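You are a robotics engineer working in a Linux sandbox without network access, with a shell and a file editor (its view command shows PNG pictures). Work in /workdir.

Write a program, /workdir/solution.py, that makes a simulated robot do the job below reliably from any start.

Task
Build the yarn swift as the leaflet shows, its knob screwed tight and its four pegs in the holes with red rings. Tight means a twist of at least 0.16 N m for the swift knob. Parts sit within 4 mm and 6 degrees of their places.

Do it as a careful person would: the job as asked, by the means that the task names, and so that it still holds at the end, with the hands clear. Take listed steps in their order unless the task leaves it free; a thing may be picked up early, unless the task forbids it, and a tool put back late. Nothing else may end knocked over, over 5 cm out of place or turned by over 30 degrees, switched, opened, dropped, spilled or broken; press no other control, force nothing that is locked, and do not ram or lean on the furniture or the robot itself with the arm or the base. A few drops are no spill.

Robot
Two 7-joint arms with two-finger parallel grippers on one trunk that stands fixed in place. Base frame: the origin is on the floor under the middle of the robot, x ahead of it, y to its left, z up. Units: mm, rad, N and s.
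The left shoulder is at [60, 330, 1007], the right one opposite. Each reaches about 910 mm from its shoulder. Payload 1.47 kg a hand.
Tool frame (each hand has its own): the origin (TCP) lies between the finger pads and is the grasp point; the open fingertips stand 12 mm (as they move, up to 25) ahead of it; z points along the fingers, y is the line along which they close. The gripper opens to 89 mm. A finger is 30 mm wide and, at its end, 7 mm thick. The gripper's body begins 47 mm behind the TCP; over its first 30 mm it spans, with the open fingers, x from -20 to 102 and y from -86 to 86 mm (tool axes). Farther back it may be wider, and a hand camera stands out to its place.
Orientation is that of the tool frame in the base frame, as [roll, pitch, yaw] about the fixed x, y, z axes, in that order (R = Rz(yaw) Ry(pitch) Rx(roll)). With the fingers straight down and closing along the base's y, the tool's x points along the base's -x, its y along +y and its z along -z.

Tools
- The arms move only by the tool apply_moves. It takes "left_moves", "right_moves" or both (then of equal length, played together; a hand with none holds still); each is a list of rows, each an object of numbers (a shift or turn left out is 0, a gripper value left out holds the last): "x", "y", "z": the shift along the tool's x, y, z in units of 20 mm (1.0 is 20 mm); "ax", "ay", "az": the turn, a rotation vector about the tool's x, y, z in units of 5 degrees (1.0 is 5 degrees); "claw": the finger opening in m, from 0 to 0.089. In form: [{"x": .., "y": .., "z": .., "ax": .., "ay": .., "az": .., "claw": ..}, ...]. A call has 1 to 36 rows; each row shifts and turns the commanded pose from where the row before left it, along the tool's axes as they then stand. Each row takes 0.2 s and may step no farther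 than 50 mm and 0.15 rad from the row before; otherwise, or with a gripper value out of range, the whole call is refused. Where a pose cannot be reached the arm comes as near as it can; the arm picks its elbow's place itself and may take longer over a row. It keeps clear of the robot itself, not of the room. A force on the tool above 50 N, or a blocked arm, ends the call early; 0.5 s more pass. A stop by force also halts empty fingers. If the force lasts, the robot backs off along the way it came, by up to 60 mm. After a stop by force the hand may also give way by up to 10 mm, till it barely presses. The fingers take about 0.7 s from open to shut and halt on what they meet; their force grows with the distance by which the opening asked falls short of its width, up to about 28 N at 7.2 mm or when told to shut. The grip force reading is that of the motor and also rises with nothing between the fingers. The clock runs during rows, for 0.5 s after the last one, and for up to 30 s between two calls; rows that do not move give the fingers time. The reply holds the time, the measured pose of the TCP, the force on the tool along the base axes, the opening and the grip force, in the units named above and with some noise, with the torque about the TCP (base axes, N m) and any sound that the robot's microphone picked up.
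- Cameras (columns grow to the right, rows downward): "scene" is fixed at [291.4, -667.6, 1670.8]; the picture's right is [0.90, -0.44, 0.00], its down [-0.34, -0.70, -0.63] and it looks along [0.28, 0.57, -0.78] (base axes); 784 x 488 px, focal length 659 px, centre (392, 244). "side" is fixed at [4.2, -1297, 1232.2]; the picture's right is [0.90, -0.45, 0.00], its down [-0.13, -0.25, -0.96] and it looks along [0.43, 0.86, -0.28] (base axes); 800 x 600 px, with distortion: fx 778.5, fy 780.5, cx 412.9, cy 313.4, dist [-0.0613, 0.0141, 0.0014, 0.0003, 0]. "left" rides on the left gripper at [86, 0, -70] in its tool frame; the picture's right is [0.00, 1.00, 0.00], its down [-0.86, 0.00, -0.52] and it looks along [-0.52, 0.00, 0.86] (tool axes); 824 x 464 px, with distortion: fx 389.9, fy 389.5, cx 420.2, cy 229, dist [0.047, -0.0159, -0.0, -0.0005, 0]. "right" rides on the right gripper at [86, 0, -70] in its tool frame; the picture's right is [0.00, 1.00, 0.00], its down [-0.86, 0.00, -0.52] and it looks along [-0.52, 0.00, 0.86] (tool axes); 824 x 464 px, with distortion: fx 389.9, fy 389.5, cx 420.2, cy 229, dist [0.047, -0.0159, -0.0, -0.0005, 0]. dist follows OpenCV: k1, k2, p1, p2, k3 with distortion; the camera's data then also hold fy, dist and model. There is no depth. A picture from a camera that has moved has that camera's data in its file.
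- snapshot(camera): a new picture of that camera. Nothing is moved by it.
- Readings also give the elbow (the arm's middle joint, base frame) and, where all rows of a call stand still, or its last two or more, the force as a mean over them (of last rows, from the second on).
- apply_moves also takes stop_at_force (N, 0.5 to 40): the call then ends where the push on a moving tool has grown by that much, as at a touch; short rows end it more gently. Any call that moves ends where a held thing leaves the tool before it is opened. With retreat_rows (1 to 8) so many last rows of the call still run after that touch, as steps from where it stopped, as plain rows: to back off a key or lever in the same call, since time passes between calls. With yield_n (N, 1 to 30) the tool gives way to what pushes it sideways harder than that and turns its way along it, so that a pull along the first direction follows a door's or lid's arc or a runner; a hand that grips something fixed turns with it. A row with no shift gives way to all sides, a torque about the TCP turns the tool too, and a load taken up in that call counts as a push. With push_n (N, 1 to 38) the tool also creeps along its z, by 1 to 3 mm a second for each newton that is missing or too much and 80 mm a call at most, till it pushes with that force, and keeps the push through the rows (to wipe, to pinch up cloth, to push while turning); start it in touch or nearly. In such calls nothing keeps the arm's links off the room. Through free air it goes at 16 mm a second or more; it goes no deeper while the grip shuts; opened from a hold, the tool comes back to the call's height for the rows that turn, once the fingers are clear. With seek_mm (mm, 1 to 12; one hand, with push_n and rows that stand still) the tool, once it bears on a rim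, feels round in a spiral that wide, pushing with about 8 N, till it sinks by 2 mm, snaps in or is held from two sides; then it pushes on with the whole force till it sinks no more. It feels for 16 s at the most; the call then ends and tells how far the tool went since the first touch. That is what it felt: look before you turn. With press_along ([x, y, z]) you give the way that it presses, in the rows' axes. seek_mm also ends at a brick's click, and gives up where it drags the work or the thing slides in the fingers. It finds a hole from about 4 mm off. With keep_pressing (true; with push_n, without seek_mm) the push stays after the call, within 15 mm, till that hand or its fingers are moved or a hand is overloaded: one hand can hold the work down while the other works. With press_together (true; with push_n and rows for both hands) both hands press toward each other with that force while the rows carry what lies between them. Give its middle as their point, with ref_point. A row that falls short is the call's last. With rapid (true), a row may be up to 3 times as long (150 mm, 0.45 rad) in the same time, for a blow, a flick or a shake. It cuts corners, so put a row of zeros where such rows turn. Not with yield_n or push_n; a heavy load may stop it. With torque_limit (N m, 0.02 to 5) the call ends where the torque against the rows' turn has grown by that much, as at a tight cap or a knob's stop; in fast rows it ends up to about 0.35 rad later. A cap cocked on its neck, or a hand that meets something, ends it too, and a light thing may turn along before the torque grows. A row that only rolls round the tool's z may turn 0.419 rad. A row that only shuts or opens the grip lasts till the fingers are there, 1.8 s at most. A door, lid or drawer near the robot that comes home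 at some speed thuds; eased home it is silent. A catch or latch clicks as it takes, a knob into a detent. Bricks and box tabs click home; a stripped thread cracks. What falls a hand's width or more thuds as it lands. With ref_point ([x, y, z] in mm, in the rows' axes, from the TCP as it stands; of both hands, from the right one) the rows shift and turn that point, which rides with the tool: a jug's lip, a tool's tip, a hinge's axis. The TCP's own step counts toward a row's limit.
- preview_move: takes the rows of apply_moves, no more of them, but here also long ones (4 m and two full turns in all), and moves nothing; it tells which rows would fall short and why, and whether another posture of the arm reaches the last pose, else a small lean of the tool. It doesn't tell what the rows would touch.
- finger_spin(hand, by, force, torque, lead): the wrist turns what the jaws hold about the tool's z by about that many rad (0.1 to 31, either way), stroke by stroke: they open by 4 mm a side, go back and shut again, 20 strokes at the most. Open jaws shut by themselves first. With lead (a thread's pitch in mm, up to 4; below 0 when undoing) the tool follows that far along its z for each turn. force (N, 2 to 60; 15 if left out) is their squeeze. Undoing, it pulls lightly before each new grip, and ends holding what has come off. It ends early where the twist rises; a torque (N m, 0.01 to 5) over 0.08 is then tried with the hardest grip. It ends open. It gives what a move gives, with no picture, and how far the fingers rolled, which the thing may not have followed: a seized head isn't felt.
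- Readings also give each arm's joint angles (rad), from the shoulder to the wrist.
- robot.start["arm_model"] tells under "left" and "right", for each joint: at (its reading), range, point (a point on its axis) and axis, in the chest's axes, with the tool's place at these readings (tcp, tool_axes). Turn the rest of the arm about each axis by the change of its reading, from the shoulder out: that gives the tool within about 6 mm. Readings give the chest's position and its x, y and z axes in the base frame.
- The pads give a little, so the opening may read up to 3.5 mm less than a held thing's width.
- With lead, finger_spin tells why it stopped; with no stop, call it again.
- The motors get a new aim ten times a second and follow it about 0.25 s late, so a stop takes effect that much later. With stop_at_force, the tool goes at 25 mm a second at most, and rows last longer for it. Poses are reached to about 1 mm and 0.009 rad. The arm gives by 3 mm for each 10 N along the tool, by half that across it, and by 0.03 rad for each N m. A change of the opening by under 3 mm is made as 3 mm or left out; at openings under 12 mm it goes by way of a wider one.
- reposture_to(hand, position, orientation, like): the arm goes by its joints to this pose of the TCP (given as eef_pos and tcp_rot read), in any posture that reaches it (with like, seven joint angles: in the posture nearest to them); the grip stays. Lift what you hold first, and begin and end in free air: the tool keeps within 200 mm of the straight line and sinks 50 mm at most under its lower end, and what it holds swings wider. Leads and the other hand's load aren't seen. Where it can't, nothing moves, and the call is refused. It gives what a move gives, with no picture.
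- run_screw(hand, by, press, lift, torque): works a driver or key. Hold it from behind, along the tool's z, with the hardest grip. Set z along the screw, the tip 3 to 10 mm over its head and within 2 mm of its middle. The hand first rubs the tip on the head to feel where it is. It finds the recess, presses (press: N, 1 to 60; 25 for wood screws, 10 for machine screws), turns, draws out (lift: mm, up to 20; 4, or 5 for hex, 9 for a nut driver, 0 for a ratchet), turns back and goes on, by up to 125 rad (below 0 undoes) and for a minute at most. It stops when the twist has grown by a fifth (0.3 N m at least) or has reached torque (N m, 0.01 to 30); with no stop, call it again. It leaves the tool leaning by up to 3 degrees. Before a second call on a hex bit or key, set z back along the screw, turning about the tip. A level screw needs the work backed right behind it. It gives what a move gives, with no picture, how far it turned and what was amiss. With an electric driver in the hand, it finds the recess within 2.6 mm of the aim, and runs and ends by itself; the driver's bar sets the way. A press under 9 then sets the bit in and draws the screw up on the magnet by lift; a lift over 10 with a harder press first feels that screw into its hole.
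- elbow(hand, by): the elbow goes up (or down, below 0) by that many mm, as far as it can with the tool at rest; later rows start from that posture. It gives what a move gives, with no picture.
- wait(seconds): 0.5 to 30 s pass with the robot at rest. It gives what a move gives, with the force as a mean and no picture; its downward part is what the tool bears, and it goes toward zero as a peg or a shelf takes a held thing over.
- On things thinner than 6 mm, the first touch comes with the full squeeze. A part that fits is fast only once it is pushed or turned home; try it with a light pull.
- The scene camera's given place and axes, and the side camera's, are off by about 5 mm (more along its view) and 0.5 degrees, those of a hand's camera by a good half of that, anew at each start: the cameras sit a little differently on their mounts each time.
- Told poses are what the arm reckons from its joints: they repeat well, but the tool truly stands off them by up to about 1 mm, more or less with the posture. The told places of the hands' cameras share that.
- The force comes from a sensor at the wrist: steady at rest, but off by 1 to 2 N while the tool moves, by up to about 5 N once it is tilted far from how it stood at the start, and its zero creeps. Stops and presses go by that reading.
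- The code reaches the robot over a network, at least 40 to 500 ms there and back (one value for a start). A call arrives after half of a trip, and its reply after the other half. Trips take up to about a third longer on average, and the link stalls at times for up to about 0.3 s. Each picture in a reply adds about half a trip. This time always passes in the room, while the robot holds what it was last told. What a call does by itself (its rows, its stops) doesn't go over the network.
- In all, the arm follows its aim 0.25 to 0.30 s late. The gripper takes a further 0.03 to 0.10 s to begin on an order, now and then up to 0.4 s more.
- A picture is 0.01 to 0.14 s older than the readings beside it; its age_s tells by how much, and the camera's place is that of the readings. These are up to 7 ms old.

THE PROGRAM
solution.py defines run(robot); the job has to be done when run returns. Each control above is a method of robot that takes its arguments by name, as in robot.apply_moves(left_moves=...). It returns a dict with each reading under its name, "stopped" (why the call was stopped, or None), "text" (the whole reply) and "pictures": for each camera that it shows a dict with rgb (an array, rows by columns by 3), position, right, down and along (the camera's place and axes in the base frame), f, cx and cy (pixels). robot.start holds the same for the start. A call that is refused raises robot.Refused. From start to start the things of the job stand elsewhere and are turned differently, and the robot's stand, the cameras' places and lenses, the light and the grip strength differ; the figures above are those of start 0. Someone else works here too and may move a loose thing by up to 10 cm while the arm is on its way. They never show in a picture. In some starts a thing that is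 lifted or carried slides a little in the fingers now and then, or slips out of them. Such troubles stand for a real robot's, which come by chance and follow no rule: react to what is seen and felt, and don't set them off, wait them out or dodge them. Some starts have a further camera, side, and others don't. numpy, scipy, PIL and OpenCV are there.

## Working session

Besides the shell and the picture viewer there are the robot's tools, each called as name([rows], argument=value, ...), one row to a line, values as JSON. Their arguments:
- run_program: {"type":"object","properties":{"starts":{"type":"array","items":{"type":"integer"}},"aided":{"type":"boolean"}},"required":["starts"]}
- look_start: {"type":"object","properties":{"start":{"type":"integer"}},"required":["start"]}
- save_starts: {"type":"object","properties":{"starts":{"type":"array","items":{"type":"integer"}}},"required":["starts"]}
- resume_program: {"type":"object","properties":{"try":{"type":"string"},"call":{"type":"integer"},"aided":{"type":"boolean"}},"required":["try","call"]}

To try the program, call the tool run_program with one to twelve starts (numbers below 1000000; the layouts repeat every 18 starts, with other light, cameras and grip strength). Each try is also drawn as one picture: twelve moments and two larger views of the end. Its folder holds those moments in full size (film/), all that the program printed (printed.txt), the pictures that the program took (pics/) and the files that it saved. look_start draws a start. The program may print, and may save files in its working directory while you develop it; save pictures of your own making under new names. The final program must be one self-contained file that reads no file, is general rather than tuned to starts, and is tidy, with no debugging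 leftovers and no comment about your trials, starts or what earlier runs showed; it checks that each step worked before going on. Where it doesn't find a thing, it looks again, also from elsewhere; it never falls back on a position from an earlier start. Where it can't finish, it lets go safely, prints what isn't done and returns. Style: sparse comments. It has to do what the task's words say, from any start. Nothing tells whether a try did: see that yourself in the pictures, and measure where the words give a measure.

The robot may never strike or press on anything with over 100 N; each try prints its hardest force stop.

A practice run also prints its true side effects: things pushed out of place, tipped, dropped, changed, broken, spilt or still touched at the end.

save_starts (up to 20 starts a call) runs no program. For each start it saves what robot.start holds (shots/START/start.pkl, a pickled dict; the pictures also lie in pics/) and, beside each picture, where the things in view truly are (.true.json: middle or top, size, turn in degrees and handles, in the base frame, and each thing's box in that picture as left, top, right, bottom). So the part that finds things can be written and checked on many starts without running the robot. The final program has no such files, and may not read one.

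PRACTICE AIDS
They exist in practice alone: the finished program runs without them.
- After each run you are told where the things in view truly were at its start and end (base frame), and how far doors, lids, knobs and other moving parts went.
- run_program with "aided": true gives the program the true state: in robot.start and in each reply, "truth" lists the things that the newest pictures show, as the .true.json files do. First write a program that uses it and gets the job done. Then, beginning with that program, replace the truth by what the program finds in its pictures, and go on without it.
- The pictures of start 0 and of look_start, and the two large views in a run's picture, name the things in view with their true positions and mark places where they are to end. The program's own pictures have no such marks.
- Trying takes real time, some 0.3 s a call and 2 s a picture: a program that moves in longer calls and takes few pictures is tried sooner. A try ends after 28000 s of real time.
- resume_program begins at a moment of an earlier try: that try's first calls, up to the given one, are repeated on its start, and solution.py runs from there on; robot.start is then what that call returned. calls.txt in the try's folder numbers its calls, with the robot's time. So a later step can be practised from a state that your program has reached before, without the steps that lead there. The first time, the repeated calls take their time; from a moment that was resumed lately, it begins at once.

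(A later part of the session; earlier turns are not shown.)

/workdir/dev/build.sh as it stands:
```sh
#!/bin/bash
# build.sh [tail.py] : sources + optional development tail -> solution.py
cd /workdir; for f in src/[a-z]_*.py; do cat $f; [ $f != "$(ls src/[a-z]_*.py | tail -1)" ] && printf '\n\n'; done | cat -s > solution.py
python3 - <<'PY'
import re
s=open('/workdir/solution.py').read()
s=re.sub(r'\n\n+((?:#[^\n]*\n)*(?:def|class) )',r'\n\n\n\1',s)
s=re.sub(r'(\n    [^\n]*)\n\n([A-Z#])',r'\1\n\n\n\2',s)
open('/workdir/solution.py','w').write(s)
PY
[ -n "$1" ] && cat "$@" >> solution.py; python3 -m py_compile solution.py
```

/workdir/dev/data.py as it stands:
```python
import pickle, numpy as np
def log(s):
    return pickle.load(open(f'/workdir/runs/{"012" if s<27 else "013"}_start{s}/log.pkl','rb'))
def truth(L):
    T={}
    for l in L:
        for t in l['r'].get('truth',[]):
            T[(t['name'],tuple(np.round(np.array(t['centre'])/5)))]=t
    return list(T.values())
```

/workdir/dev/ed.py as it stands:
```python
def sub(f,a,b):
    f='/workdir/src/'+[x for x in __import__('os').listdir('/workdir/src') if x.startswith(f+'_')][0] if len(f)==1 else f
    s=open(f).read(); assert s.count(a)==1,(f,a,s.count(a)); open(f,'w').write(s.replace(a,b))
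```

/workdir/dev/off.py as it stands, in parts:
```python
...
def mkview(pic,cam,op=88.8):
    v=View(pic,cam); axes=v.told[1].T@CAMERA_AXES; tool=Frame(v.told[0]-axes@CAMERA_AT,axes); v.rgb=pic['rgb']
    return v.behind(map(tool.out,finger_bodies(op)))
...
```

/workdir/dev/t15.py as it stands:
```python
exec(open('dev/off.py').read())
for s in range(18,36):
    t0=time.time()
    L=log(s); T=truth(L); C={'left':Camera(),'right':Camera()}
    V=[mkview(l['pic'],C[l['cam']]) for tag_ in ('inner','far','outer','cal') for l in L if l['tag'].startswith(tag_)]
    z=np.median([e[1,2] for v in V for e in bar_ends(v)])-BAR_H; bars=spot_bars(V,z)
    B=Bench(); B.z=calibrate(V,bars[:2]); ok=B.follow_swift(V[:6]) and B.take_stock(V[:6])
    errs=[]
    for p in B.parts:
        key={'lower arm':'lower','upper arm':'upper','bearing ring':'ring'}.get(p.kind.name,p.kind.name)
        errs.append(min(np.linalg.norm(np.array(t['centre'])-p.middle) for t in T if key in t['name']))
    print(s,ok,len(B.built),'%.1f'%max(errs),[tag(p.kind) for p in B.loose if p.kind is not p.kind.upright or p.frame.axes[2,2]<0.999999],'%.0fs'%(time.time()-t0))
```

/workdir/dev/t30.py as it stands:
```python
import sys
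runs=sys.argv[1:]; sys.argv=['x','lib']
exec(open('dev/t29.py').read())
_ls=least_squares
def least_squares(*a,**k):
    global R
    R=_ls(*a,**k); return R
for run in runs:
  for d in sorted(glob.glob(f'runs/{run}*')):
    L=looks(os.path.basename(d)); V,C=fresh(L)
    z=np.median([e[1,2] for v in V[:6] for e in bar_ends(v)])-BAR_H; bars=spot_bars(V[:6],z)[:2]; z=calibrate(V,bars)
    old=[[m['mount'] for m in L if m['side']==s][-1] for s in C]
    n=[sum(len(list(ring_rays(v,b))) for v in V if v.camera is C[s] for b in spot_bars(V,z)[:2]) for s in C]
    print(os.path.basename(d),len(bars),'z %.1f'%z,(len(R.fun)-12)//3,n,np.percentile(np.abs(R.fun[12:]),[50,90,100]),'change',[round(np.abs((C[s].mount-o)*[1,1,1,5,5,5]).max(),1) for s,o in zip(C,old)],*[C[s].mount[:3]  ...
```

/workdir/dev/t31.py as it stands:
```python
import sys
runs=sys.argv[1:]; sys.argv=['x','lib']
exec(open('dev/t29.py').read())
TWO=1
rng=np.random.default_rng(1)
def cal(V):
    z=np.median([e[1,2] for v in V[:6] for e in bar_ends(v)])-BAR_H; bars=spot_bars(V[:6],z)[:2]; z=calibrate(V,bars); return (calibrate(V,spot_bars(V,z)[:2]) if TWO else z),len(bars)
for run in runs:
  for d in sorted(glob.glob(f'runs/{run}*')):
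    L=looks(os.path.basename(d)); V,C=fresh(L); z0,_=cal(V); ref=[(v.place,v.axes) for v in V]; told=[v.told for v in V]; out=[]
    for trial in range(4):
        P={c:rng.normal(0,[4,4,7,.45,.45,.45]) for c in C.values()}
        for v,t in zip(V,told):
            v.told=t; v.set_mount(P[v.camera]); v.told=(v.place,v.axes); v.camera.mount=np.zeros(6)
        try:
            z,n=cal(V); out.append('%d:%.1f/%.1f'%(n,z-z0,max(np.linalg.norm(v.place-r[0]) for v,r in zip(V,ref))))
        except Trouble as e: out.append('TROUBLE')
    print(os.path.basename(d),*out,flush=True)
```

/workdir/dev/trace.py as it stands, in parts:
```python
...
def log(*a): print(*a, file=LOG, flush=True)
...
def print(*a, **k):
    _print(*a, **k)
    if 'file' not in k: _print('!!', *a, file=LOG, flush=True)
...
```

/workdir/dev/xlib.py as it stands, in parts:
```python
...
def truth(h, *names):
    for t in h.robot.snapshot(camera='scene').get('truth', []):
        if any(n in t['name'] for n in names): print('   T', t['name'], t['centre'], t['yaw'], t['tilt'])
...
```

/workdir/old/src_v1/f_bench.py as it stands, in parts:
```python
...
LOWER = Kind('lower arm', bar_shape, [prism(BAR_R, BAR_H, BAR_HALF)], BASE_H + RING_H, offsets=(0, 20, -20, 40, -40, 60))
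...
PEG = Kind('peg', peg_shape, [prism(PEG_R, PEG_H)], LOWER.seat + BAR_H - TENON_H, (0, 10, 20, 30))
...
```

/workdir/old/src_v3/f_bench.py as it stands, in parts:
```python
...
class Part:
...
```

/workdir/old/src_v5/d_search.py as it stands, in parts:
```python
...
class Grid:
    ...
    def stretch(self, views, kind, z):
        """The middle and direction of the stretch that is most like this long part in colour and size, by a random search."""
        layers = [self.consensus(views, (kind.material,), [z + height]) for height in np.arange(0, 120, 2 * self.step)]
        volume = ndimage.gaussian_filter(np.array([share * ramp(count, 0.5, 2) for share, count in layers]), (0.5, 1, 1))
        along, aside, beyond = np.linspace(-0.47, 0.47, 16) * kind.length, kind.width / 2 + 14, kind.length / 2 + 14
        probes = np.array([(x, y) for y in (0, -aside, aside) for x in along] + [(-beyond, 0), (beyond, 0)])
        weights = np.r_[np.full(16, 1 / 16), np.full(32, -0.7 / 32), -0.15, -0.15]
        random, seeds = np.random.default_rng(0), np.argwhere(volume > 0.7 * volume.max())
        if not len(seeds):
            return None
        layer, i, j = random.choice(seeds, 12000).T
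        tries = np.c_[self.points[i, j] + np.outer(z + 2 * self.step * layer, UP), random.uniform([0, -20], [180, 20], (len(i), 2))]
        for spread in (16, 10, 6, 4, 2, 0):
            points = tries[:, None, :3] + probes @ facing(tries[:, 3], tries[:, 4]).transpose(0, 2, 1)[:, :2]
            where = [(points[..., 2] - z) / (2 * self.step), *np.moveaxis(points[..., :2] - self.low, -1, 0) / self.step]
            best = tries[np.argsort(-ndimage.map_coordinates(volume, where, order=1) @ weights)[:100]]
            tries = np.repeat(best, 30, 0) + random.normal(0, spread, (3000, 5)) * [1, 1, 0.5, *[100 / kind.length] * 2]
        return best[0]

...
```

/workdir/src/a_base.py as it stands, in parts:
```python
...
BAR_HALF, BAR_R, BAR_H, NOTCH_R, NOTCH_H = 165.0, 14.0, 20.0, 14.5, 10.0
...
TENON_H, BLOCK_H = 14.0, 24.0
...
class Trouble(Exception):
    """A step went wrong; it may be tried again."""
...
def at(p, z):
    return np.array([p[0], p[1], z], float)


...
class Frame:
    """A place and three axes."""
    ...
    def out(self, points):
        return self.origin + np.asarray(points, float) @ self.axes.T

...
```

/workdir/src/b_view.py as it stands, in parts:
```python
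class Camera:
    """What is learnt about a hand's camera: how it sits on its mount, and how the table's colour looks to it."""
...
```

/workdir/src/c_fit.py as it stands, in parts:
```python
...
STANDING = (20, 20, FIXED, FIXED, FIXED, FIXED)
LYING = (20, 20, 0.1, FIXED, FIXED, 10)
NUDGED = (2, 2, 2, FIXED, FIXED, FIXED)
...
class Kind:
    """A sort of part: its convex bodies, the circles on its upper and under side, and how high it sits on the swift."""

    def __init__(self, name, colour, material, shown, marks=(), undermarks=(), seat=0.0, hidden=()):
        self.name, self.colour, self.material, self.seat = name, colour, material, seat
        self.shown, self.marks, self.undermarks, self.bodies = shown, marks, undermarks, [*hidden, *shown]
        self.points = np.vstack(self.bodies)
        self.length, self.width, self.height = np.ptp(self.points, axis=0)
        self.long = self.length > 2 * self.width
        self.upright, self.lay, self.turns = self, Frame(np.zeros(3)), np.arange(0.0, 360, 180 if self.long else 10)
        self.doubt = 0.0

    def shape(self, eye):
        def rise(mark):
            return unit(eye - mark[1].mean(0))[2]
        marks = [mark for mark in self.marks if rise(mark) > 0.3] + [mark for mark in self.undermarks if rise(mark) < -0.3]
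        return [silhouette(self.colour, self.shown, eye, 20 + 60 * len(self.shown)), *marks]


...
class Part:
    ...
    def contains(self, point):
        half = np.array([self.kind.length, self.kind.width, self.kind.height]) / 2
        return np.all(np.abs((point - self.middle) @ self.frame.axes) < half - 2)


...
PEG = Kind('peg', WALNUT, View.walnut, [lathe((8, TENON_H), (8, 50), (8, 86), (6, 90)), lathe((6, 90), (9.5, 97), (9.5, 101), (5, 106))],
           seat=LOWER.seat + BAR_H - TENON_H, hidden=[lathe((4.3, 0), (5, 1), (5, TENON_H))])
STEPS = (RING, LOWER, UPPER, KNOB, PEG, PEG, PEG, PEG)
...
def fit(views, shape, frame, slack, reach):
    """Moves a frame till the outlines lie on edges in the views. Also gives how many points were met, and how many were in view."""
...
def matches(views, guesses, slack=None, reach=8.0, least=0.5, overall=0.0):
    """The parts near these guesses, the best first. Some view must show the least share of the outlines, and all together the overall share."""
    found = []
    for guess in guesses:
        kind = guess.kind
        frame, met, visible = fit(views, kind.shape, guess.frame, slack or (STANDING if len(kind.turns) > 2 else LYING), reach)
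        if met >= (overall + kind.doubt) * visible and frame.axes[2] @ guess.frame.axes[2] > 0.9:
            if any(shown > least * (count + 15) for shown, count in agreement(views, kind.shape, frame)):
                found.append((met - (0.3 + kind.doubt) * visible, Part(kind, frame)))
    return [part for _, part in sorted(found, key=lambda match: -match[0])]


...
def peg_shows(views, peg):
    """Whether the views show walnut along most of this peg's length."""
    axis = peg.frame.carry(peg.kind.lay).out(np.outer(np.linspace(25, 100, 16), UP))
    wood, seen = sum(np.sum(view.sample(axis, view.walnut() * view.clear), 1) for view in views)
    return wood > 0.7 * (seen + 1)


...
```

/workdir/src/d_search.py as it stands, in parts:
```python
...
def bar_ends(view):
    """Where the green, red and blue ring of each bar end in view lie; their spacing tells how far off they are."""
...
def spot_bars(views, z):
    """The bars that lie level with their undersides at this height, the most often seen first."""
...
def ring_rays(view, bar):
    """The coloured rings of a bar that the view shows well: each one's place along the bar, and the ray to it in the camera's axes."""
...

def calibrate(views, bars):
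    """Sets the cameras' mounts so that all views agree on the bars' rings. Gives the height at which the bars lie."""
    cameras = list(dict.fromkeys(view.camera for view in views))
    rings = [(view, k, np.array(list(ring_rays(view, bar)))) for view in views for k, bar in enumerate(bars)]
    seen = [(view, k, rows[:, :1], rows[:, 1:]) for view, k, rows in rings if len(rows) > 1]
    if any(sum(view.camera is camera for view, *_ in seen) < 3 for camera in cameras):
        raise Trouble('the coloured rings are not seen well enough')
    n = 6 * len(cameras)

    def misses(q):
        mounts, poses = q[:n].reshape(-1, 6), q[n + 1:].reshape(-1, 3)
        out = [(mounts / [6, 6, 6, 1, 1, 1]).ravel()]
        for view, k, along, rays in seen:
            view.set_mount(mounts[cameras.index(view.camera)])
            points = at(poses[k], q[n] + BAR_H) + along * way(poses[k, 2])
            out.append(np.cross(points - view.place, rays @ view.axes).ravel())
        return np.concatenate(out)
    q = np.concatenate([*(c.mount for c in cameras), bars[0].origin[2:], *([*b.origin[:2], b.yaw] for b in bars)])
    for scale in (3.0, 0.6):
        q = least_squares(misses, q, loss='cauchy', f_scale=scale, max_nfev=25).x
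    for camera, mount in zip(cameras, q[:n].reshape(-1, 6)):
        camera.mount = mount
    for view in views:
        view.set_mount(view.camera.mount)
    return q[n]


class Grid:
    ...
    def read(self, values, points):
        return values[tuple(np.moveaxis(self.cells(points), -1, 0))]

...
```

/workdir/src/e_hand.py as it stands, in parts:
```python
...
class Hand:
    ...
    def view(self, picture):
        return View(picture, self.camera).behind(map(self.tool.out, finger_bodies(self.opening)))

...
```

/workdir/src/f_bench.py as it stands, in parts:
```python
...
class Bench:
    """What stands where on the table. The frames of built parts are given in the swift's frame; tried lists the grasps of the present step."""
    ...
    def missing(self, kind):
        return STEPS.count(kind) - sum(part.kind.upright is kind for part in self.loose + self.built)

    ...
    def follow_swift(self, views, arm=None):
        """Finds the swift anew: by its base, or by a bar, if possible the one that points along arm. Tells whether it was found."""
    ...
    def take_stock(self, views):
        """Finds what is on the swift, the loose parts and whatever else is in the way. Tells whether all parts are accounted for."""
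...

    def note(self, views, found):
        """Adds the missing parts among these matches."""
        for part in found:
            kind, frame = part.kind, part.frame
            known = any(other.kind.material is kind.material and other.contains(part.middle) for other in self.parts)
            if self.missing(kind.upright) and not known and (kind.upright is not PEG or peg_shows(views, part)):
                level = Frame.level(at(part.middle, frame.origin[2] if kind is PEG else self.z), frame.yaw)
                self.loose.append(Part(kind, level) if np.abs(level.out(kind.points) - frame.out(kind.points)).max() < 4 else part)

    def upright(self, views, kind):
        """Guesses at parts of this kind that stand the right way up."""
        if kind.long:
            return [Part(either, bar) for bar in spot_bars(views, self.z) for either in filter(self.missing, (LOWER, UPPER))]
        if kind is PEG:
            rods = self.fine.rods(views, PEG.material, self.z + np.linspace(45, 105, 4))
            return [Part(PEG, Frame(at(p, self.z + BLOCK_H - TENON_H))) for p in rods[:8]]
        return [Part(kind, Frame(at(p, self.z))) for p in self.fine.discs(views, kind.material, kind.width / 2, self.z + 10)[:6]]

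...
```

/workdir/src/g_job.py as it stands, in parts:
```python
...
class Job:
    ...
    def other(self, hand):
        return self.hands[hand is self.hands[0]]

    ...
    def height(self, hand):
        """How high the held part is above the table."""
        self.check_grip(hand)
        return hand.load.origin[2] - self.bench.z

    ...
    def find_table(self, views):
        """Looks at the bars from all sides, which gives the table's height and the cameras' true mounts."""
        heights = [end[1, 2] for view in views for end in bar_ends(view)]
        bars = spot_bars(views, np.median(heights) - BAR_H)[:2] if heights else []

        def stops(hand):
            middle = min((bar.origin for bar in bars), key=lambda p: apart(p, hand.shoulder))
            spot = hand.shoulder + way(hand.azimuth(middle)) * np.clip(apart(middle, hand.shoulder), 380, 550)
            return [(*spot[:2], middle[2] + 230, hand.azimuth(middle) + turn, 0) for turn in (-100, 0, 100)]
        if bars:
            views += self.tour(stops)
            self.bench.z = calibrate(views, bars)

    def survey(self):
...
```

```bash
cd /workdir && python3 - <<'E'
exec(open('dev/ed.py').read())
sub('d','''def calibrate(views, bars):
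    """Sets the cameras' mounts so that all views agree on the bars' rings. Gives the height at which the bars lie."""
    cameras = list(dict.fromkeys(view.camera for view in views))
''','''def calibrate(views, z):
    """Sets the cameras' mounts so that all views agree on the bars at about this height. Gives their true height, if enough is seen."""
    cameras, bars = list(dict.fromkeys(view.camera for view in views)), spot_bars(views, z)[:2]
''')
sub('d',"        raise Trouble('the coloured rings are not seen well enough')\n","        return None\n")
sub('d',"bars[0].origin[2:], ","[z], ")
sub('g',"""            self.bench.z = calibrate(views, bars)
""","""            rough = calibrate(views, bars[0].origin[2])
            self.bench.z = rough and calibrate(views, rough)
""")
E
sed -i 's/bars=spot_bars(V\[:6\],z)\[:2\]; z=calibrate(V,bars); return .*/z=calibrate(V,z); return calibrate(V,z),2/' dev/t31.py; sed -i 's/; bars=spot_bars(V,z)$//; s/B.z=calibrate(V,bars\[:2\])/B.z=calibrate(V,calibrate(V,z))/' dev/t15.py; sed -i 's/bars=spot_bars(V\[:6\],z)\[:2\]; z=calibrate(V,bars)/z=calibrate(V,calibrate(V,z)); bars=spot_bars(V,z)/' dev/t30.py
python3 dev/t31.py 044 043 | tr '\n' ';' | sed 's/2://g; s/04[34]_start//g'; python3 dev/t15.py | tr '\n' ';'; dev/build.sh dev/trace.py
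```

```text
77 0.0/0.1 -0.0/0.1 -0.1/0.4 -0.1/0.2;78 -0.1/0.3 0.2/0.4 -0.2/0.3 0.2/0.3;79 -0.0/0.1 -0.0/0.1 0.0/0.2 -0.0/0.2;80 0.0/0.1 0.1/0.2 0.1/0.5 0.1/0.1;81 -0.3/0.7 0.1/0.1 0.1/0.2 -0.1/0.3;82 0.2/0.4 -0.1/0.2 -0.0/0.3 0.2/0.3;83 0.1/0.1 -0.0/0.1 0.1/0.3 0.0/0.1;84 -0.1/0.3 0.1/0.4 -0.1/0.3 0.1/0.3;85 0.1/0.3 0.1/0.3 0.0/0.2 -0.0/0.4;86 0.2/0.5 0.1/0.5 0.2/0.5 0.1/0.2;87 0.1/0.3 -0.0/0.2 0.0/0.2 0.1/0.3;88 -0.1/0.4 -0.0/0.2 -0.1/0.2 -0.0/0.1;0 -0.2/0.6 -0.0/0.3 -0.0/0.1 -0.3/0.8;14 0.1/0.4 0.1/0.5 0.0/0.3 -0.2/0.6;15 0.0/0.1 0.1/0.2 0.0/0.1 0.1/0.2;3 -0.1/0.5 -0.1/0.3 -0.1/0.5 -0.3/0.6;6 0.0/0.2 0.2/0.3 0.3/0.6 0.1/0.2;9 -0.0/0.1 -0.0/0.1 -0.1/0.2 -0.0/0.1;18 True 1 2.4 [] 3s;19 True 1 2.2 [] 3s;20 True 1 5.4 ['bearing ring'] 11s;21 True 1 1.5 [] 5s;22 True 1 1.7 [] 3s;23 True 1 2.1 [] 3s;24 True 1 1.9 [] 3s;25 True 1 1.9 [] 3s;26 True 1 2.3 [] 3s;27 True 1 2.2 [] 3s;28 True 1 4.1 [] 5s;29 True 1 2.0 [] 3s;30 True 1 4.8 [] 3s;31 True 1 1.6 [] 11s;32 True 1 1.0 [] 3s;33 True 1 1.9 [] 3s;34 True 1 2.7 [] 3s;35 True 1 2.0 [] 3s;
```

```bash
cd /workdir && cat > dev/t32.py <<'E'
exec(open('dev/off.py').read())
for s in (20,28,30,31):
    L=log(s); T=truth(L); C={'left':Camera(),'right':Camera()}
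    V=[mkview(l['pic'],C[l['cam']]) for tag_ in ('inner','far','outer','cal') for l in L if l['tag'].startswith(tag_)]
    z=np.median([e[1,2] for v in V for e in bar_ends(v)])-BAR_H
    B=Bench(); B.z=calibrate(V,calibrate(V,z)); ok=B.follow_swift(V[:6]) and B.take_stock(V[:6])
    print(s,len(V),B.z,[c.mount for c in C.values()],[len([r for b in spot_bars(V,B.z)[:2] for r in ring_rays(v,b)]) for v in V])
    for p in B.parts:
        key={'lower arm':'lower','upper arm':'upper','bearing ring':'ring'}.get(p.kind.name,p.kind.name)
        e=min((np.array(t['centre'])-p.middle for t in T if key in t['name']),key=np.linalg.norm)
        print('   ',p.kind.name,p.middle,e,'%d/%d'%fit(V[:6],p.kind.shape,p.frame,STANDING,2)[1:])
E
python3 dev/t32.py
```

```text
20 12 721.0605221915973 [array([-1.46,  0.37,  0.76,  0.34,  0.01,  0.29]), array([-0.18, -1.41,  1.14,  0.57, -0.17, -0.18])] [6, 3, 6, 3, 6, 6, 6, 3, 6, 6, 1, 4]
    upper arm [ 629.28 -304.85  731.06] [ 0.72 -0.15 -1.06] 779/1155
    lower arm [527.69 255.46 731.06] [ 1.31 -0.46 -1.06] 597/841
    peg [ 565.17 -151.08  784.06] [ 0.83 -0.92 -1.06] 248/402
    peg [498.2   81.74 784.06] [ 0.8   0.26 -1.06] 186/295
    peg [438.25  56.98 784.06] [ 1.75 -0.98 -1.06] 137/213
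    bearing ring [405.44 -24.5  732.07] [ 3.56 -0.5  -4.07] 204/414
    peg [ 628.96 -153.86  784.7 ] [ 1.04 -0.14 -1.7 ] 245/426
    knob [ 433.15 -143.64  730.06] [ 1.85 -2.36 -1.06] 122/208
    base [630.95 -34.55 757.56] [ 2.05 -0.45  0.44] 318/570
28 12 722.7071858312588 [array([-1.18, -0.29, -1.27, -0.02, -0.14, -0.46]), array([-1.47, -1.05, -6.57, -0.32, -0.17, -0.07])] [3, 6, 4, 6, 5, 6, 6, 3, 6, 6, 3, 6]
    lower arm [595.34 144.61 732.71] [ 1.66 -1.61 -2.71] 928/1243
    upper arm [ 618.52 -398.66  732.71] [ 0.48 -1.34 -2.71] 699/748
    bearing ring [491.92 -59.73 730.71] [ 2.08 -2.27 -2.71] 613/912
    peg [593.26  72.28 785.71] [ 1.74 -2.28 -2.71] 381/420
    peg [531.67  54.84 785.71] [ 1.33 -1.84 -2.71] 339/394
    peg [ 667.51 -273.73  785.71] [ 0.49 -0.27 -2.71] 196/283
    peg [ 603.68 -279.66  785.71] [ 1.32 -1.34 -2.71] 216/341
    knob [ 486.8  -201.2   731.71] [ 0.2  -0.8  -2.71] 160/312
    base [ 673.   -103.3   759.21] [ 1.   -1.7  -1.21] 389/532
30 12 721.2486435209428 [array([ 0.82,  0.81, -0.6 ,  0.14,  0.02, -0.02]), array([-0.87,  1.82, -5.62, -0.28, -0.06, -0.24])] [7, 8, 3, 6, 6, 6, 6, 3, 6, 6, 3, 6]
    lower arm [536.78 156.68 731.25] [-1.78  0.32 -1.25] 1011/1280
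    upper arm [ 577.25 -334.02  731.25] [-0.25  0.02 -1.25] 900/1002
    bearing ring [ 401.14 -204.95  729.25] [-0.14 -0.05 -1.25] 271/305
    knob [431.4   68.53 730.25] [-1.4  -0.53 -1.25] 143/208
    peg [ 584.47 -243.75  784.25] [-0.47  0.75 -1.25] 436/471
    peg [618.19  64.91 784.25] [-1.19  0.09 -1.25] 331/485
    peg [ 522.12 -228.86  784.25] [-0.12 -0.14 -1.25] 281/319
    peg [680.81  57.27 786.45] [-0.81 -3.27 -3.45] 180/300
    base [569.79 -79.92 757.75] [-0.79 -0.08  0.25] 565/631
31 12 720.4674034557233 [array([-1.47, -0.91,  1.98, -0.09, -0.46, -0.23]), array([-1.62,  0.26,  3.28, -0.04, -0.6 , -0.41])] [7, 4, 6, 3, 6, 3, 5, 3, 4, 6, 3, 5]
    upper arm [ 561.9  -235.11  730.47] [ 0.1   0.11 -0.47] 1050/1177
    lower arm [601.91 293.7  730.47] [ 1.09 -0.7  -0.47] 541/747
    peg [ 637.93 -109.51  783.47] [ 0.07 -1.49 -0.47] 303/368
    peg [ 701.98 -112.37  783.47] [ 0.02 -0.63 -0.47] 243/311
    peg [625.05 197.14 783.47] [ 0.95 -0.14 -0.47] 163/260
    bearing ring [707.04  90.2  728.47] [-1.04  0.8  -0.47] 270/456
    peg [565.63 221.65 782.84] [ 1.37 -0.65  0.16] 140/225
    knob [ 558.68 -106.59  729.47] [ 0.32 -0.41 -0.47] 300/510
    base [570.02  32.25 756.97] [-0.02 -0.25  1.03] 461/590
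```

```bash
cd /workdir && sed "s#exec(open('dev/off.py').read())#exec(open('dev/off.py').read().replace('src/','old/src_v6/'))#; s/B.z=calibrate(V,calibrate(V,z))/B.z=calibrate(V,spot_bars(V,z)[:2])/; s/,\[len(\[r for.*//; s/for c in C.values()\]$/for c in C.values()])/" dev/t32.py > /tmp/t32o.py && python3 /tmp/t32o.py | grep -v peg
```

```text
20 12 721.377377613239 [array([-1.56,  0.73,  0.51,  0.3 , -0.01,  0.28]), array([ 0.35, -1.31,  0.74,  0.58, -0.1 , -0.2 ])]
    upper arm [ 629.11 -304.9   731.38] [ 0.89 -0.1  -1.38] 786/1156
    lower arm [527.68 255.47 731.38] [ 1.32 -0.47 -1.38] 614/843
    bearing ring [405.05 -25.18 727.98] [3.95 0.18 0.02] 265/408
    knob [ 433.05 -143.64  730.38] [ 1.95 -2.36 -1.38] 124/208
    base [630.9  -34.57 757.88] [ 2.1  -0.43  0.12] 331/571
28 12 722.6629414490653 [array([-1.2 , -0.31, -1.26, -0.02, -0.14, -0.46]), array([-1.11, -0.2 , -6.51, -0.45, -0.15, -0.07])]
    lower arm [595.32 144.6  732.66] [ 1.68 -1.6  -2.66] 914/1243
    upper arm [ 618.54 -398.84  732.66] [ 0.46 -1.16 -2.66] 700/749
    bearing ring [491.87 -59.76 730.66] [ 2.13 -2.24 -2.66] 583/912
    knob [ 484.22 -201.78  731.66] [ 2.78 -0.22 -2.66] 166/312
    base [ 672.97 -103.34  759.16] [ 1.03 -1.66 -1.16] 390/533
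30 12 721.331970021361 [array([ 0.82,  0.97, -0.69,  0.12,  0.02, -0.02]), array([-0.86,  1.7 , -5.61, -0.27, -0.06, -0.24])]
    lower arm [536.77 156.68 731.33] [-1.77  0.32 -1.33] 1008/1280
    upper arm [ 577.24 -333.98  731.33] [-0.24 -0.02 -1.33] 899/1002
    bearing ring [ 401.14 -204.93  729.33] [-0.14 -0.07 -1.33] 272/305
    knob [431.35  68.5  730.33] [-1.35 -0.5  -1.33] 143/208
    base [569.78 -79.93 757.83] [-0.78 -0.07  0.17] 566/629
31 12 720.8235893298553 [array([-1.44, -0.52,  1.72, -0.13, -0.45, -0.23]), array([-1.34,  0.67,  3.15, -0.1 , -0.57, -0.42])]
    upper arm [ 561.9  -235.12  730.82] [ 0.1   0.12 -0.82] 1045/1177
    lower arm [601.84 293.72 730.82] [ 1.16 -0.72 -0.82] 541/747
    bearing ring [706.84  90.22 728.82] [-0.84  0.78 -0.82] 265/456
    knob [ 558.64 -106.42  729.82] [ 0.36 -0.58 -0.82] 292/509
    base [569.99  32.28 757.32] [ 0.01 -0.28  0.68] 461/590
```

```bash
cd /workdir && for d in runs/044* runs/043*; do echo -n "$(basename $d): "; python3 - $d <<'E'
import sys,re
best={}; out=[]; n=0
for l in open(sys.argv[1]+'/trace.txt'):
    m=re.match(r'    fit (.*?) (6|12) \[(.*?)\].* (\d+)/(\d+)$',l)
    if m and int(m[5])>100:
        k=m[1]; best.setdefault(k,[]).append(int(m[4])/int(m[5]))
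    if l.startswith('= stock'):
        out.append(' '.join('%s %.2f'%(k.replace('bearing ','').replace(' arm',''),sorted(v)[-min(len(v),4 if k=='peg' else 1)]) for k,v in best.items() if k!='base')); best={}
print(out[0])
E
done
```

```text
044_start77: ring 0.81 lower 0.92 upper 0.92 knob 0.86 peg 0.83
044_start78: ring 0.81 lower 0.90 upper 0.95 knob 0.82 peg 0.88
044_start79: ring 0.84 lower 0.92 upper 0.98 knob 0.69 peg 0.90
044_start80: ring 0.71 lower 0.95 upper 0.83 knob 0.66 peg 0.89
044_start81: ring 0.72 lower 0.76 upper 0.84 knob 0.73 peg 0.69
044_start82: ring 0.81 lower 0.88 upper 0.95 knob 0.72 peg 0.86
044_start83: ring 0.79 lower 0.88 upper 0.93 knob 0.80 peg 0.90
044_start84: ring 0.83 lower 0.95 upper 0.96 knob 0.84 peg 0.87
044_start85: ring 0.61 lower 0.99 upper 0.89 knob 0.49 peg 0.65 ring/1 0.44 ring/2 0.34 upper/1 0.53 upper/2 0.46 knob/1 0.29 knob/2 0.42
044_start86: ring 0.75 lower 0.87 upper 0.93 knob 0.66 peg 0.76
044_start87: ring 0.82 lower 0.97 upper 0.93 knob 0.84 peg 0.80
044_start88: ring 0.73 lower 0.86 upper 0.77 knob 0.83 peg 0.74
043_start0: ring 0.70 lower 0.87 upper 0.94 knob 0.76 peg 0.84
043_start14: ring 0.81 lower 0.82 upper 0.88 knob 0.81 peg 0.73
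043_start15: ring 0.79 lower 0.91 upper 0.99 knob 0.67 peg 0.83
043_start3: ring 0.74 lower 0.89 upper 0.85 knob 0.67 peg 0.66
043_start6: ring 0.79 lower 0.93 upper 0.94 knob 0.74 peg 0.85
043_start9: ring 0.67 lower 0.87 upper 0.94 knob 0.64 peg 0.85
```

```bash
cd /workdir && python3 - <<'E'
exec(open('dev/ed.py').read())
s=open('src/f_bench.py').read()
i=s.index("    def note(self"); j=s.index("    def upright(self")
s=s[:i]+'''    def note(self, views, found):
        """Adds the missing parts among these matches, each as level unless it clearly leans."""
        for part in found:
            kind, frame = part.kind, part.frame
            known = any(other.kind.material is kind.material and other.contains(part.middle) for other in self.parts)
            if self.missing(kind.upright) and not known and (kind.upright is not PEG or peg_shows(views, part)):
                level, met, _ = fit(views, kind.shape, Frame.level(at(part.middle, self.z + kind.stand), frame.yaw), kind.slack, 4)
                self.loose.append(Part(kind, level) if met > 0.8 * fit(views, kind.shape, frame, NUDGED, 2)[1] else part)

'''+s[j:]
open('src/f_bench.py','w').write(s)
sub('f',"self.z + BLOCK_H - TENON_H))) for p in rods","self.z + PEG.stand))) for p in rods")
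sub('c','''    """A sort of part: its convex bodies, the circles on its upper and under side, and how high it sits on the swift."""

    def __init__(self, name, colour, material, shown, marks=(), undermarks=(), seat=0.0, hidden=()):
        self.name, self.colour, self.material, self.seat = name, colour, material, seat
''','''    """A sort of part: its convex bodies, the circles on its upper and under side, and its height on the swift and while loose."""

    def __init__(self, name, colour, material, shown, marks=(), undermarks=(), seat=0.0, stand=0.0, hidden=()):
        self.name, self.colour, self.material, self.seat, self.stand = name, colour, material, seat, stand
''')
sub('c','''        self.doubt = 0.0

''','''        self.doubt = 0.0

    @property
    def slack(self):
        return STANDING if len(self.turns) > 2 else LYING

''')
sub('c',"slack or (STANDING if len(kind.turns) > 2 else LYING)","slack or kind.slack")
sub('c',"seat=LOWER.seat + BAR_H - TENON_H, hidden","seat=LOWER.seat + BAR_H - TENON_H, stand=BLOCK_H - TENON_H, hidden")
E
ls -d runs/036* runs/038* runs/040* runs/041* runs/042* | sed 's#runs/##' | xargs -P2 -I{} sh -c 'OMP_NUM_THREADS=1 python3 dev/t20.py {} > /tmp/t20_{}.txt 2>&1' ; cat /tmp/t20_0*.txt | grep -v "True \[\] \[\]" | cut -c1-230
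```

```text
036_start0 38 44 5 True [] ['peg e=1 tilt 0/0 348/447 w0.99'] 3s
036_start0 50 56 6 True [] ['peg/0 e=2 tilt 90/89 670/743 w0.99'] 3s
036_start0 57 63 6 True [] ['peg/0 e=2 tilt 90/89 657/744 w0.99'] 3s
036_start0 64 70 6 True [] ['peg/0 e=2 tilt 90/89 667/747 w0.99'] 3s
036_start0 79 85 7 False ['peg'] ['peg/0 e=3 tilt 90/89 240/255 w0.97'] 2s
036_start0 86 92 7 False ['peg'] ['peg/0 e=2 tilt 90/89 240/259 w0.97'] 3s
036_start0 93 99 7 False ['peg'] ['peg/0 e=2 tilt 90/89 243/266 w0.97'] 3s
036_start0 99 105 7 False ['peg'] ['peg/0 e=2 tilt 90/89 237/262 w0.97'] 2s
036_start0 105 111 7 False ['peg'] ['peg/0 e=2 tilt 90/89 235/259 w0.97'] 2s
036_start1 47 53 6 True [] ['peg/0 e=2 tilt 90/89 595/707 w0.98'] 4s
036_start1 57 63 6 True [] ['peg/0 e=2 tilt 90/89 607/700 w0.99'] 4s
036_start1 64 70 6 True [] ['peg/0 e=2 tilt 90/89 617/708 w0.99'] 4s
036_start1 71 77 6 True [] ['peg/0 e=2 tilt 90/89 615/703 w0.99'] 4s
036_start2 46 52 5 True [] ['peg e=1 tilt 0/0 314/375 w0.98'] 3s
036_start2 58 64 6 False ['peg'] [] 3s
036_start2 73 79 8 True [] ['peg/0 e=1 tilt 90/89 279/431 w0.70'] 3s
036_start2 80 86 8 True [] ['peg/0 e=1 tilt 90/89 271/430 w0.70'] 3s
036_start2 87 93 8 True [] ['peg/0 e=1 tilt 90/89 269/425 w0.71'] 3s
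036_start2 94 100 8 True [] ['peg/0 e=2 tilt 90/89 243/442 w0.76'] 3s
036_start3 42 48 5 True [] ['peg e=10 tilt 8/0 144/312 w0.90 FALSE [518.  82. 832.]'] 3s
036_start3 52 58 5 False ['peg'] ['peg/0 e=2 tilt 90/89 395/589 w0.81'] 4s
036_start3 59 65 5 False ['peg'] ['peg/0 e=2 tilt 90/89 383/573 w0.82'] 4s
036_start3 69 75 5 False ['peg'] ['peg/0 e=2 tilt 90/89 430/597 w0.84'] 4s
036_start3 85 91 6 False ['peg'] ['peg e=1 tilt 11/10 379/511 w0.93'] 3s
036_start5 46 52 6 True [] ['peg e=2 tilt 0/0 331/412 w0.98'] 3s
036_start5 64 70 8 True [] ['peg e=51 tilt 11/102 113/420 w0.82 FALSE [583.  23. 786.]'] 2s
036_start5 71 77 8 True [] ['peg/0 e=3 tilt 102/102 362/538 w0.93'] 3s
036_start5 78 84 8 True [] ['peg/0 e=3 tilt 101/102 366/546 w0.90'] 3s
036_start5 85 91 8 True [] ['peg/0 e=6 tilt 102/102 343/535 w0.93'] 3s
036_start5 92 98 8 True [] ['peg/0 e=5 tilt 101/102 348/545 w0.91'] 3s
038_start10 14 20 1 True [] ['bearing ring e=1 tilt 15/16 723/790'] 7s
038_start10 21 27 1 True [] ['bearing ring e=1 tilt 15/16 731/787'] 7s
038_start10 28 34 1 True [] ['bearing ring e=1 tilt 15/16 724/792'] 6s
038_start10 35 41 1 True [] ['bearing ring e=1 tilt 15/16 737/794'] 6s
038_start6 30 36 4 False ['knob'] [] 3s
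038_start6 48 54 4 False ['knob'] [] 3s
038_start6 66 72 4 False ['knob'] [] 3s
038_start6 84 90 4 False ['knob'] [] 3s
038_start7 50 56 4 True [] ['knob/2 e=2 tilt 180/180 367/416'] 3s
038_start7 58 64 4 True [] ['knob/2 e=2 tilt 180/180 266/396'] 3s
038_start7 65 71 4 True [] ['knob/2 e=2 tilt 180/180 275/400'] 3s
038_start7 73 79 4 True [] ['knob/2 e=2 tilt 180/180 359/464'] 4s
038_start8 14 20 1 True [] ['bearing ring e=1 tilt 0/180 353/444'] 3s
038_start8 22 28 1 True [] ['bearing ring e=1 tilt 0/180 631/808'] 3s
038_start8 50 56 4 True [] ['knob/2 e=1 tilt 180/180 404/520'] 3s
038_start8 58 64 4 True [] ['knob/2 e=1 tilt 180/180 299/424'] 3s
038_start9 22 28 1 True [] ['bearing ring e=1 tilt 0/180 455/633'] 4s
038_start9 38 44 3 True [] ['upper arm/2 e=1 tilt 180/180 653/718'] 6s
038_start9 53 59 4 False ['knob'] [] 3s
038_start9 71 77 4 False ['knob'] [] 3s
038_start9 89 95 4 False ['knob'] [] 3s
038_start9 107 113 4 False ['knob'] [] 3s
040_start10 14 20 1 True [] ['bearing ring e=2 tilt 38/39 730/822'] 6s
040_start10 22 28 1 True [] ['bearing ring e=2 tilt 38/39 709/814'] 7s
040_start10 29 35 1 True [] ['bearing ring e=2 tilt 38/39 727/817'] 6s
040_start10 37 43 1 True [] ['bearing ring e=2 tilt 30/31 392/456'] 4s
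040_start11 14 20 1 True [] ['bearing ring/2 e=2 tilt 90/90 336/359'] 7s
040_start11 32 38 1 True [] ['bearing ring/2 e=2 tilt 90/90 336/357'] 7s
040_start11 50 56 1 True [] ['bearing ring/2 e=2 tilt 90/90 336/357'] 7s
040_start11 68 74 1 True [] ['bearing ring/2 e=2 tilt 90/90 327/357'] 7s
040_start12 14 20 1 True [] ['bearing ring e=1 tilt 15/16 539/692'] 6s
040_start12 42 48 2 True [] ['lower arm/2 e=1 tilt 161/164 775/886'] 5s
040_start12 57 63 3 True [] ['upper arm/2 e=1 tilt 171/172 658/749'] 5s
040_start12 68 74 3 False ['upper arm'] [] 3s
040_start12 86 92 3 False ['upper arm'] [] 3s
040_start12 104 110 3 False ['upper arm'] [] 3s
040_start13 14 20 1 True [] ['bearing ring e=2 tilt 0/180 377/456'] 3s
040_start13 22 28 1 True [] ['bearing ring e=2 tilt 0/180 373/456'] 3s
040_start14 14 20 1 True [] ['bearing ring e=1 tilt 0/180 460/598'] 3s
040_start14 34 40 2 True [] ['lower arm/1 e=2 tilt 107/104 669/793'] 5s
040_start14 45 51 2 True [] ['lower arm e=1 tilt 6/6 694/893'] 6s
040_start14 57 63 3 True [] ['peg e=1 tilt 10/10 204/386 w0.92', 'upper arm/2 e=1 tilt 166/165 563/769'] 6s
040_start14 68 74 3 True [] ['peg e=1 tilt 10/11 267/389 w0.92', 'upper arm/1 e=1 tilt 107/100 440/756'] 7s
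040_start15 22 28 1 True [] ['bearing ring e=1 tilt 34/35 515/552'] 8s
040_start15 30 36 1 True [] ['bearing ring e=1 tilt 34/35 509/552'] 8s
040_start15 37 43 1 True [] ['bearing ring e=1 tilt 34/35 522/555'] 10s
041_start10 22 28 1 True [] ['bearing ring e=2 tilt 15/16 740/794'] 7s
041_start10 30 36 1 True [] ['bearing ring e=1 tilt 16/164 636/692'] 7s
041_start10 42 48 2 False ['peg'] ['lower arm/1 e=1 tilt 40/38 1052/1160'] 6s
041_start10 50 56 2 False ['peg'] ['lower arm e=2 tilt 9/8 1231/1257'] 8s
041_start10 58 64 2 False ['peg'] ['lower arm e=1 tilt 9/8 1237/1261'] 7s
041_start10 66 72 2 False ['peg'] ['lower arm e=1 tilt 18/16 1221/1262'] 9s
041_start10 78 84 3 False ['peg'] ['peg e=2 tilt 15/17 211/304 w0.93', 'upper arm/1 e=2 tilt 92/92 780/898'] 7s
041_start10 89 95 3 False ['peg'] ['peg e=1 tilt 17/17 283/315 w0.98', 'upper arm/1 e=1 tilt 90/90 566/600'] 6s
041_start10 100 106 3 False ['peg'] ['peg e=1 tilt 17/17 282/308 w0.98', 'upper arm e=1 tilt 8/7 1010/1100'] 9s
041_start10 120 126 3 False ['peg'] ['peg e=1 tilt 15/15 285/309 w0.98'] 4s
041_start11 14 20 1 True [] ['bearing ring/1 e=2 tilt 60/123 530/549'] 8s
041_start11 22 28 1 True [] ['bearing ring/1 e=2 tilt 60/123 511/541'] 7s
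041_start11 29 35 1 True [] ['bearing ring/1 e=2 tilt 60/123 517/540'] 8s
041_start11 36 42 1 True [] ['bearing ring/1 e=2 tilt 60/123 537/550'] 8s
041_start11 43 49 1 True [] ['bearing ring/1 e=2 tilt 60/123 523/540'] 8s
041_start13 14 20 1 True [] ['bearing ring e=2 tilt 0/180 496/597'] 3s
041_start13 22 28 1 True [] ['bearing ring e=2 tilt 0/180 515/608'] 3s
041_start13 50 56 3 True [] ['peg e=2 tilt 24/24 271/331 w0.98', 'upper arm/2 e=1 tilt 145/146 723/782'] 7s
041_start13 81 87 8 True [] ['peg e=2 tilt 24/24 318/331 w0.96'] 3s
041_start13 88 94 8 True [] ['peg e=2 tilt 24/24 312/327 w0.97'] 2s
041_start13 95 101 8 True [] ['peg e=2 tilt 23/24 300/331 w0.96'] 2s
041_start13 102 108 8 True [] ['peg e=1 tilt 23/24 312/329 w0.96'] 2s
041_start13 110 116 8 True [] ['peg e=2 tilt 23/24 318/331 w0.94'] 2s
041_start15 22 28 1 True [] ['bearing ring e=2 tilt 0/180 392/456'] 3s
041_start15 34 40 2 True [] ['lower arm/2 e=2 tilt 180/180 543/741'] 5s
041_start15 49 55 3 True [] ['upper arm/2 e=1 tilt 172/171 579/625'] 4s
042_start11 58 64 4 False ['knob'] [] 3s
042_start11 76 82 4 False ['knob'] [] 3s
042_start11 94 100 4 False ['knob'] [] 3s
042_start15 22 28 1 True [] ['bearing ring e=1 tilt 0/180 333/437'] 4s
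042_start15 58 64 4 True [] ['knob/2 e=0 tilt 180/180 83/129'] 4s
042_start15 66 72 4 True [] ['knob/1 e=3 tilt 90/90 117/173'] 3s
042_start7 42 48 4 True [] ['knob/2 e=2 tilt 180/180 372/520'] 3s
042_start7 49 55 4 True [] ['knob/2 e=2 tilt 180/180 327/520'] 3s
042_start7 56 62 4 True [] ['knob/2 e=2 tilt 180/180 353/520'] 3s
042_start7 63 69 4 True [] ['knob/2 e=2 tilt 180/180 357/520'] 3s
042_start7 70 76 4 True [] ['knob/2 e=2 tilt 180/180 375/520'] 3s
042_start8 14 20 1 True [] ['bearing ring e=1 tilt 0/180 286/381'] 3s
042_start8 22 28 1 True [] ['bearing ring e=1 tilt 0/180 337/429'] 3s
042_start8 58 64 4 True [] ['knob/2 e=1 tilt 180/180 151/477'] 3s
042_start8 64 70 4 True [] ['knob e=3 tilt 0/180 117/460'] 3s
042_start8 76 82 4 True [] ['knob/2 e=2 tilt 180/180 150/475'] 3s
```

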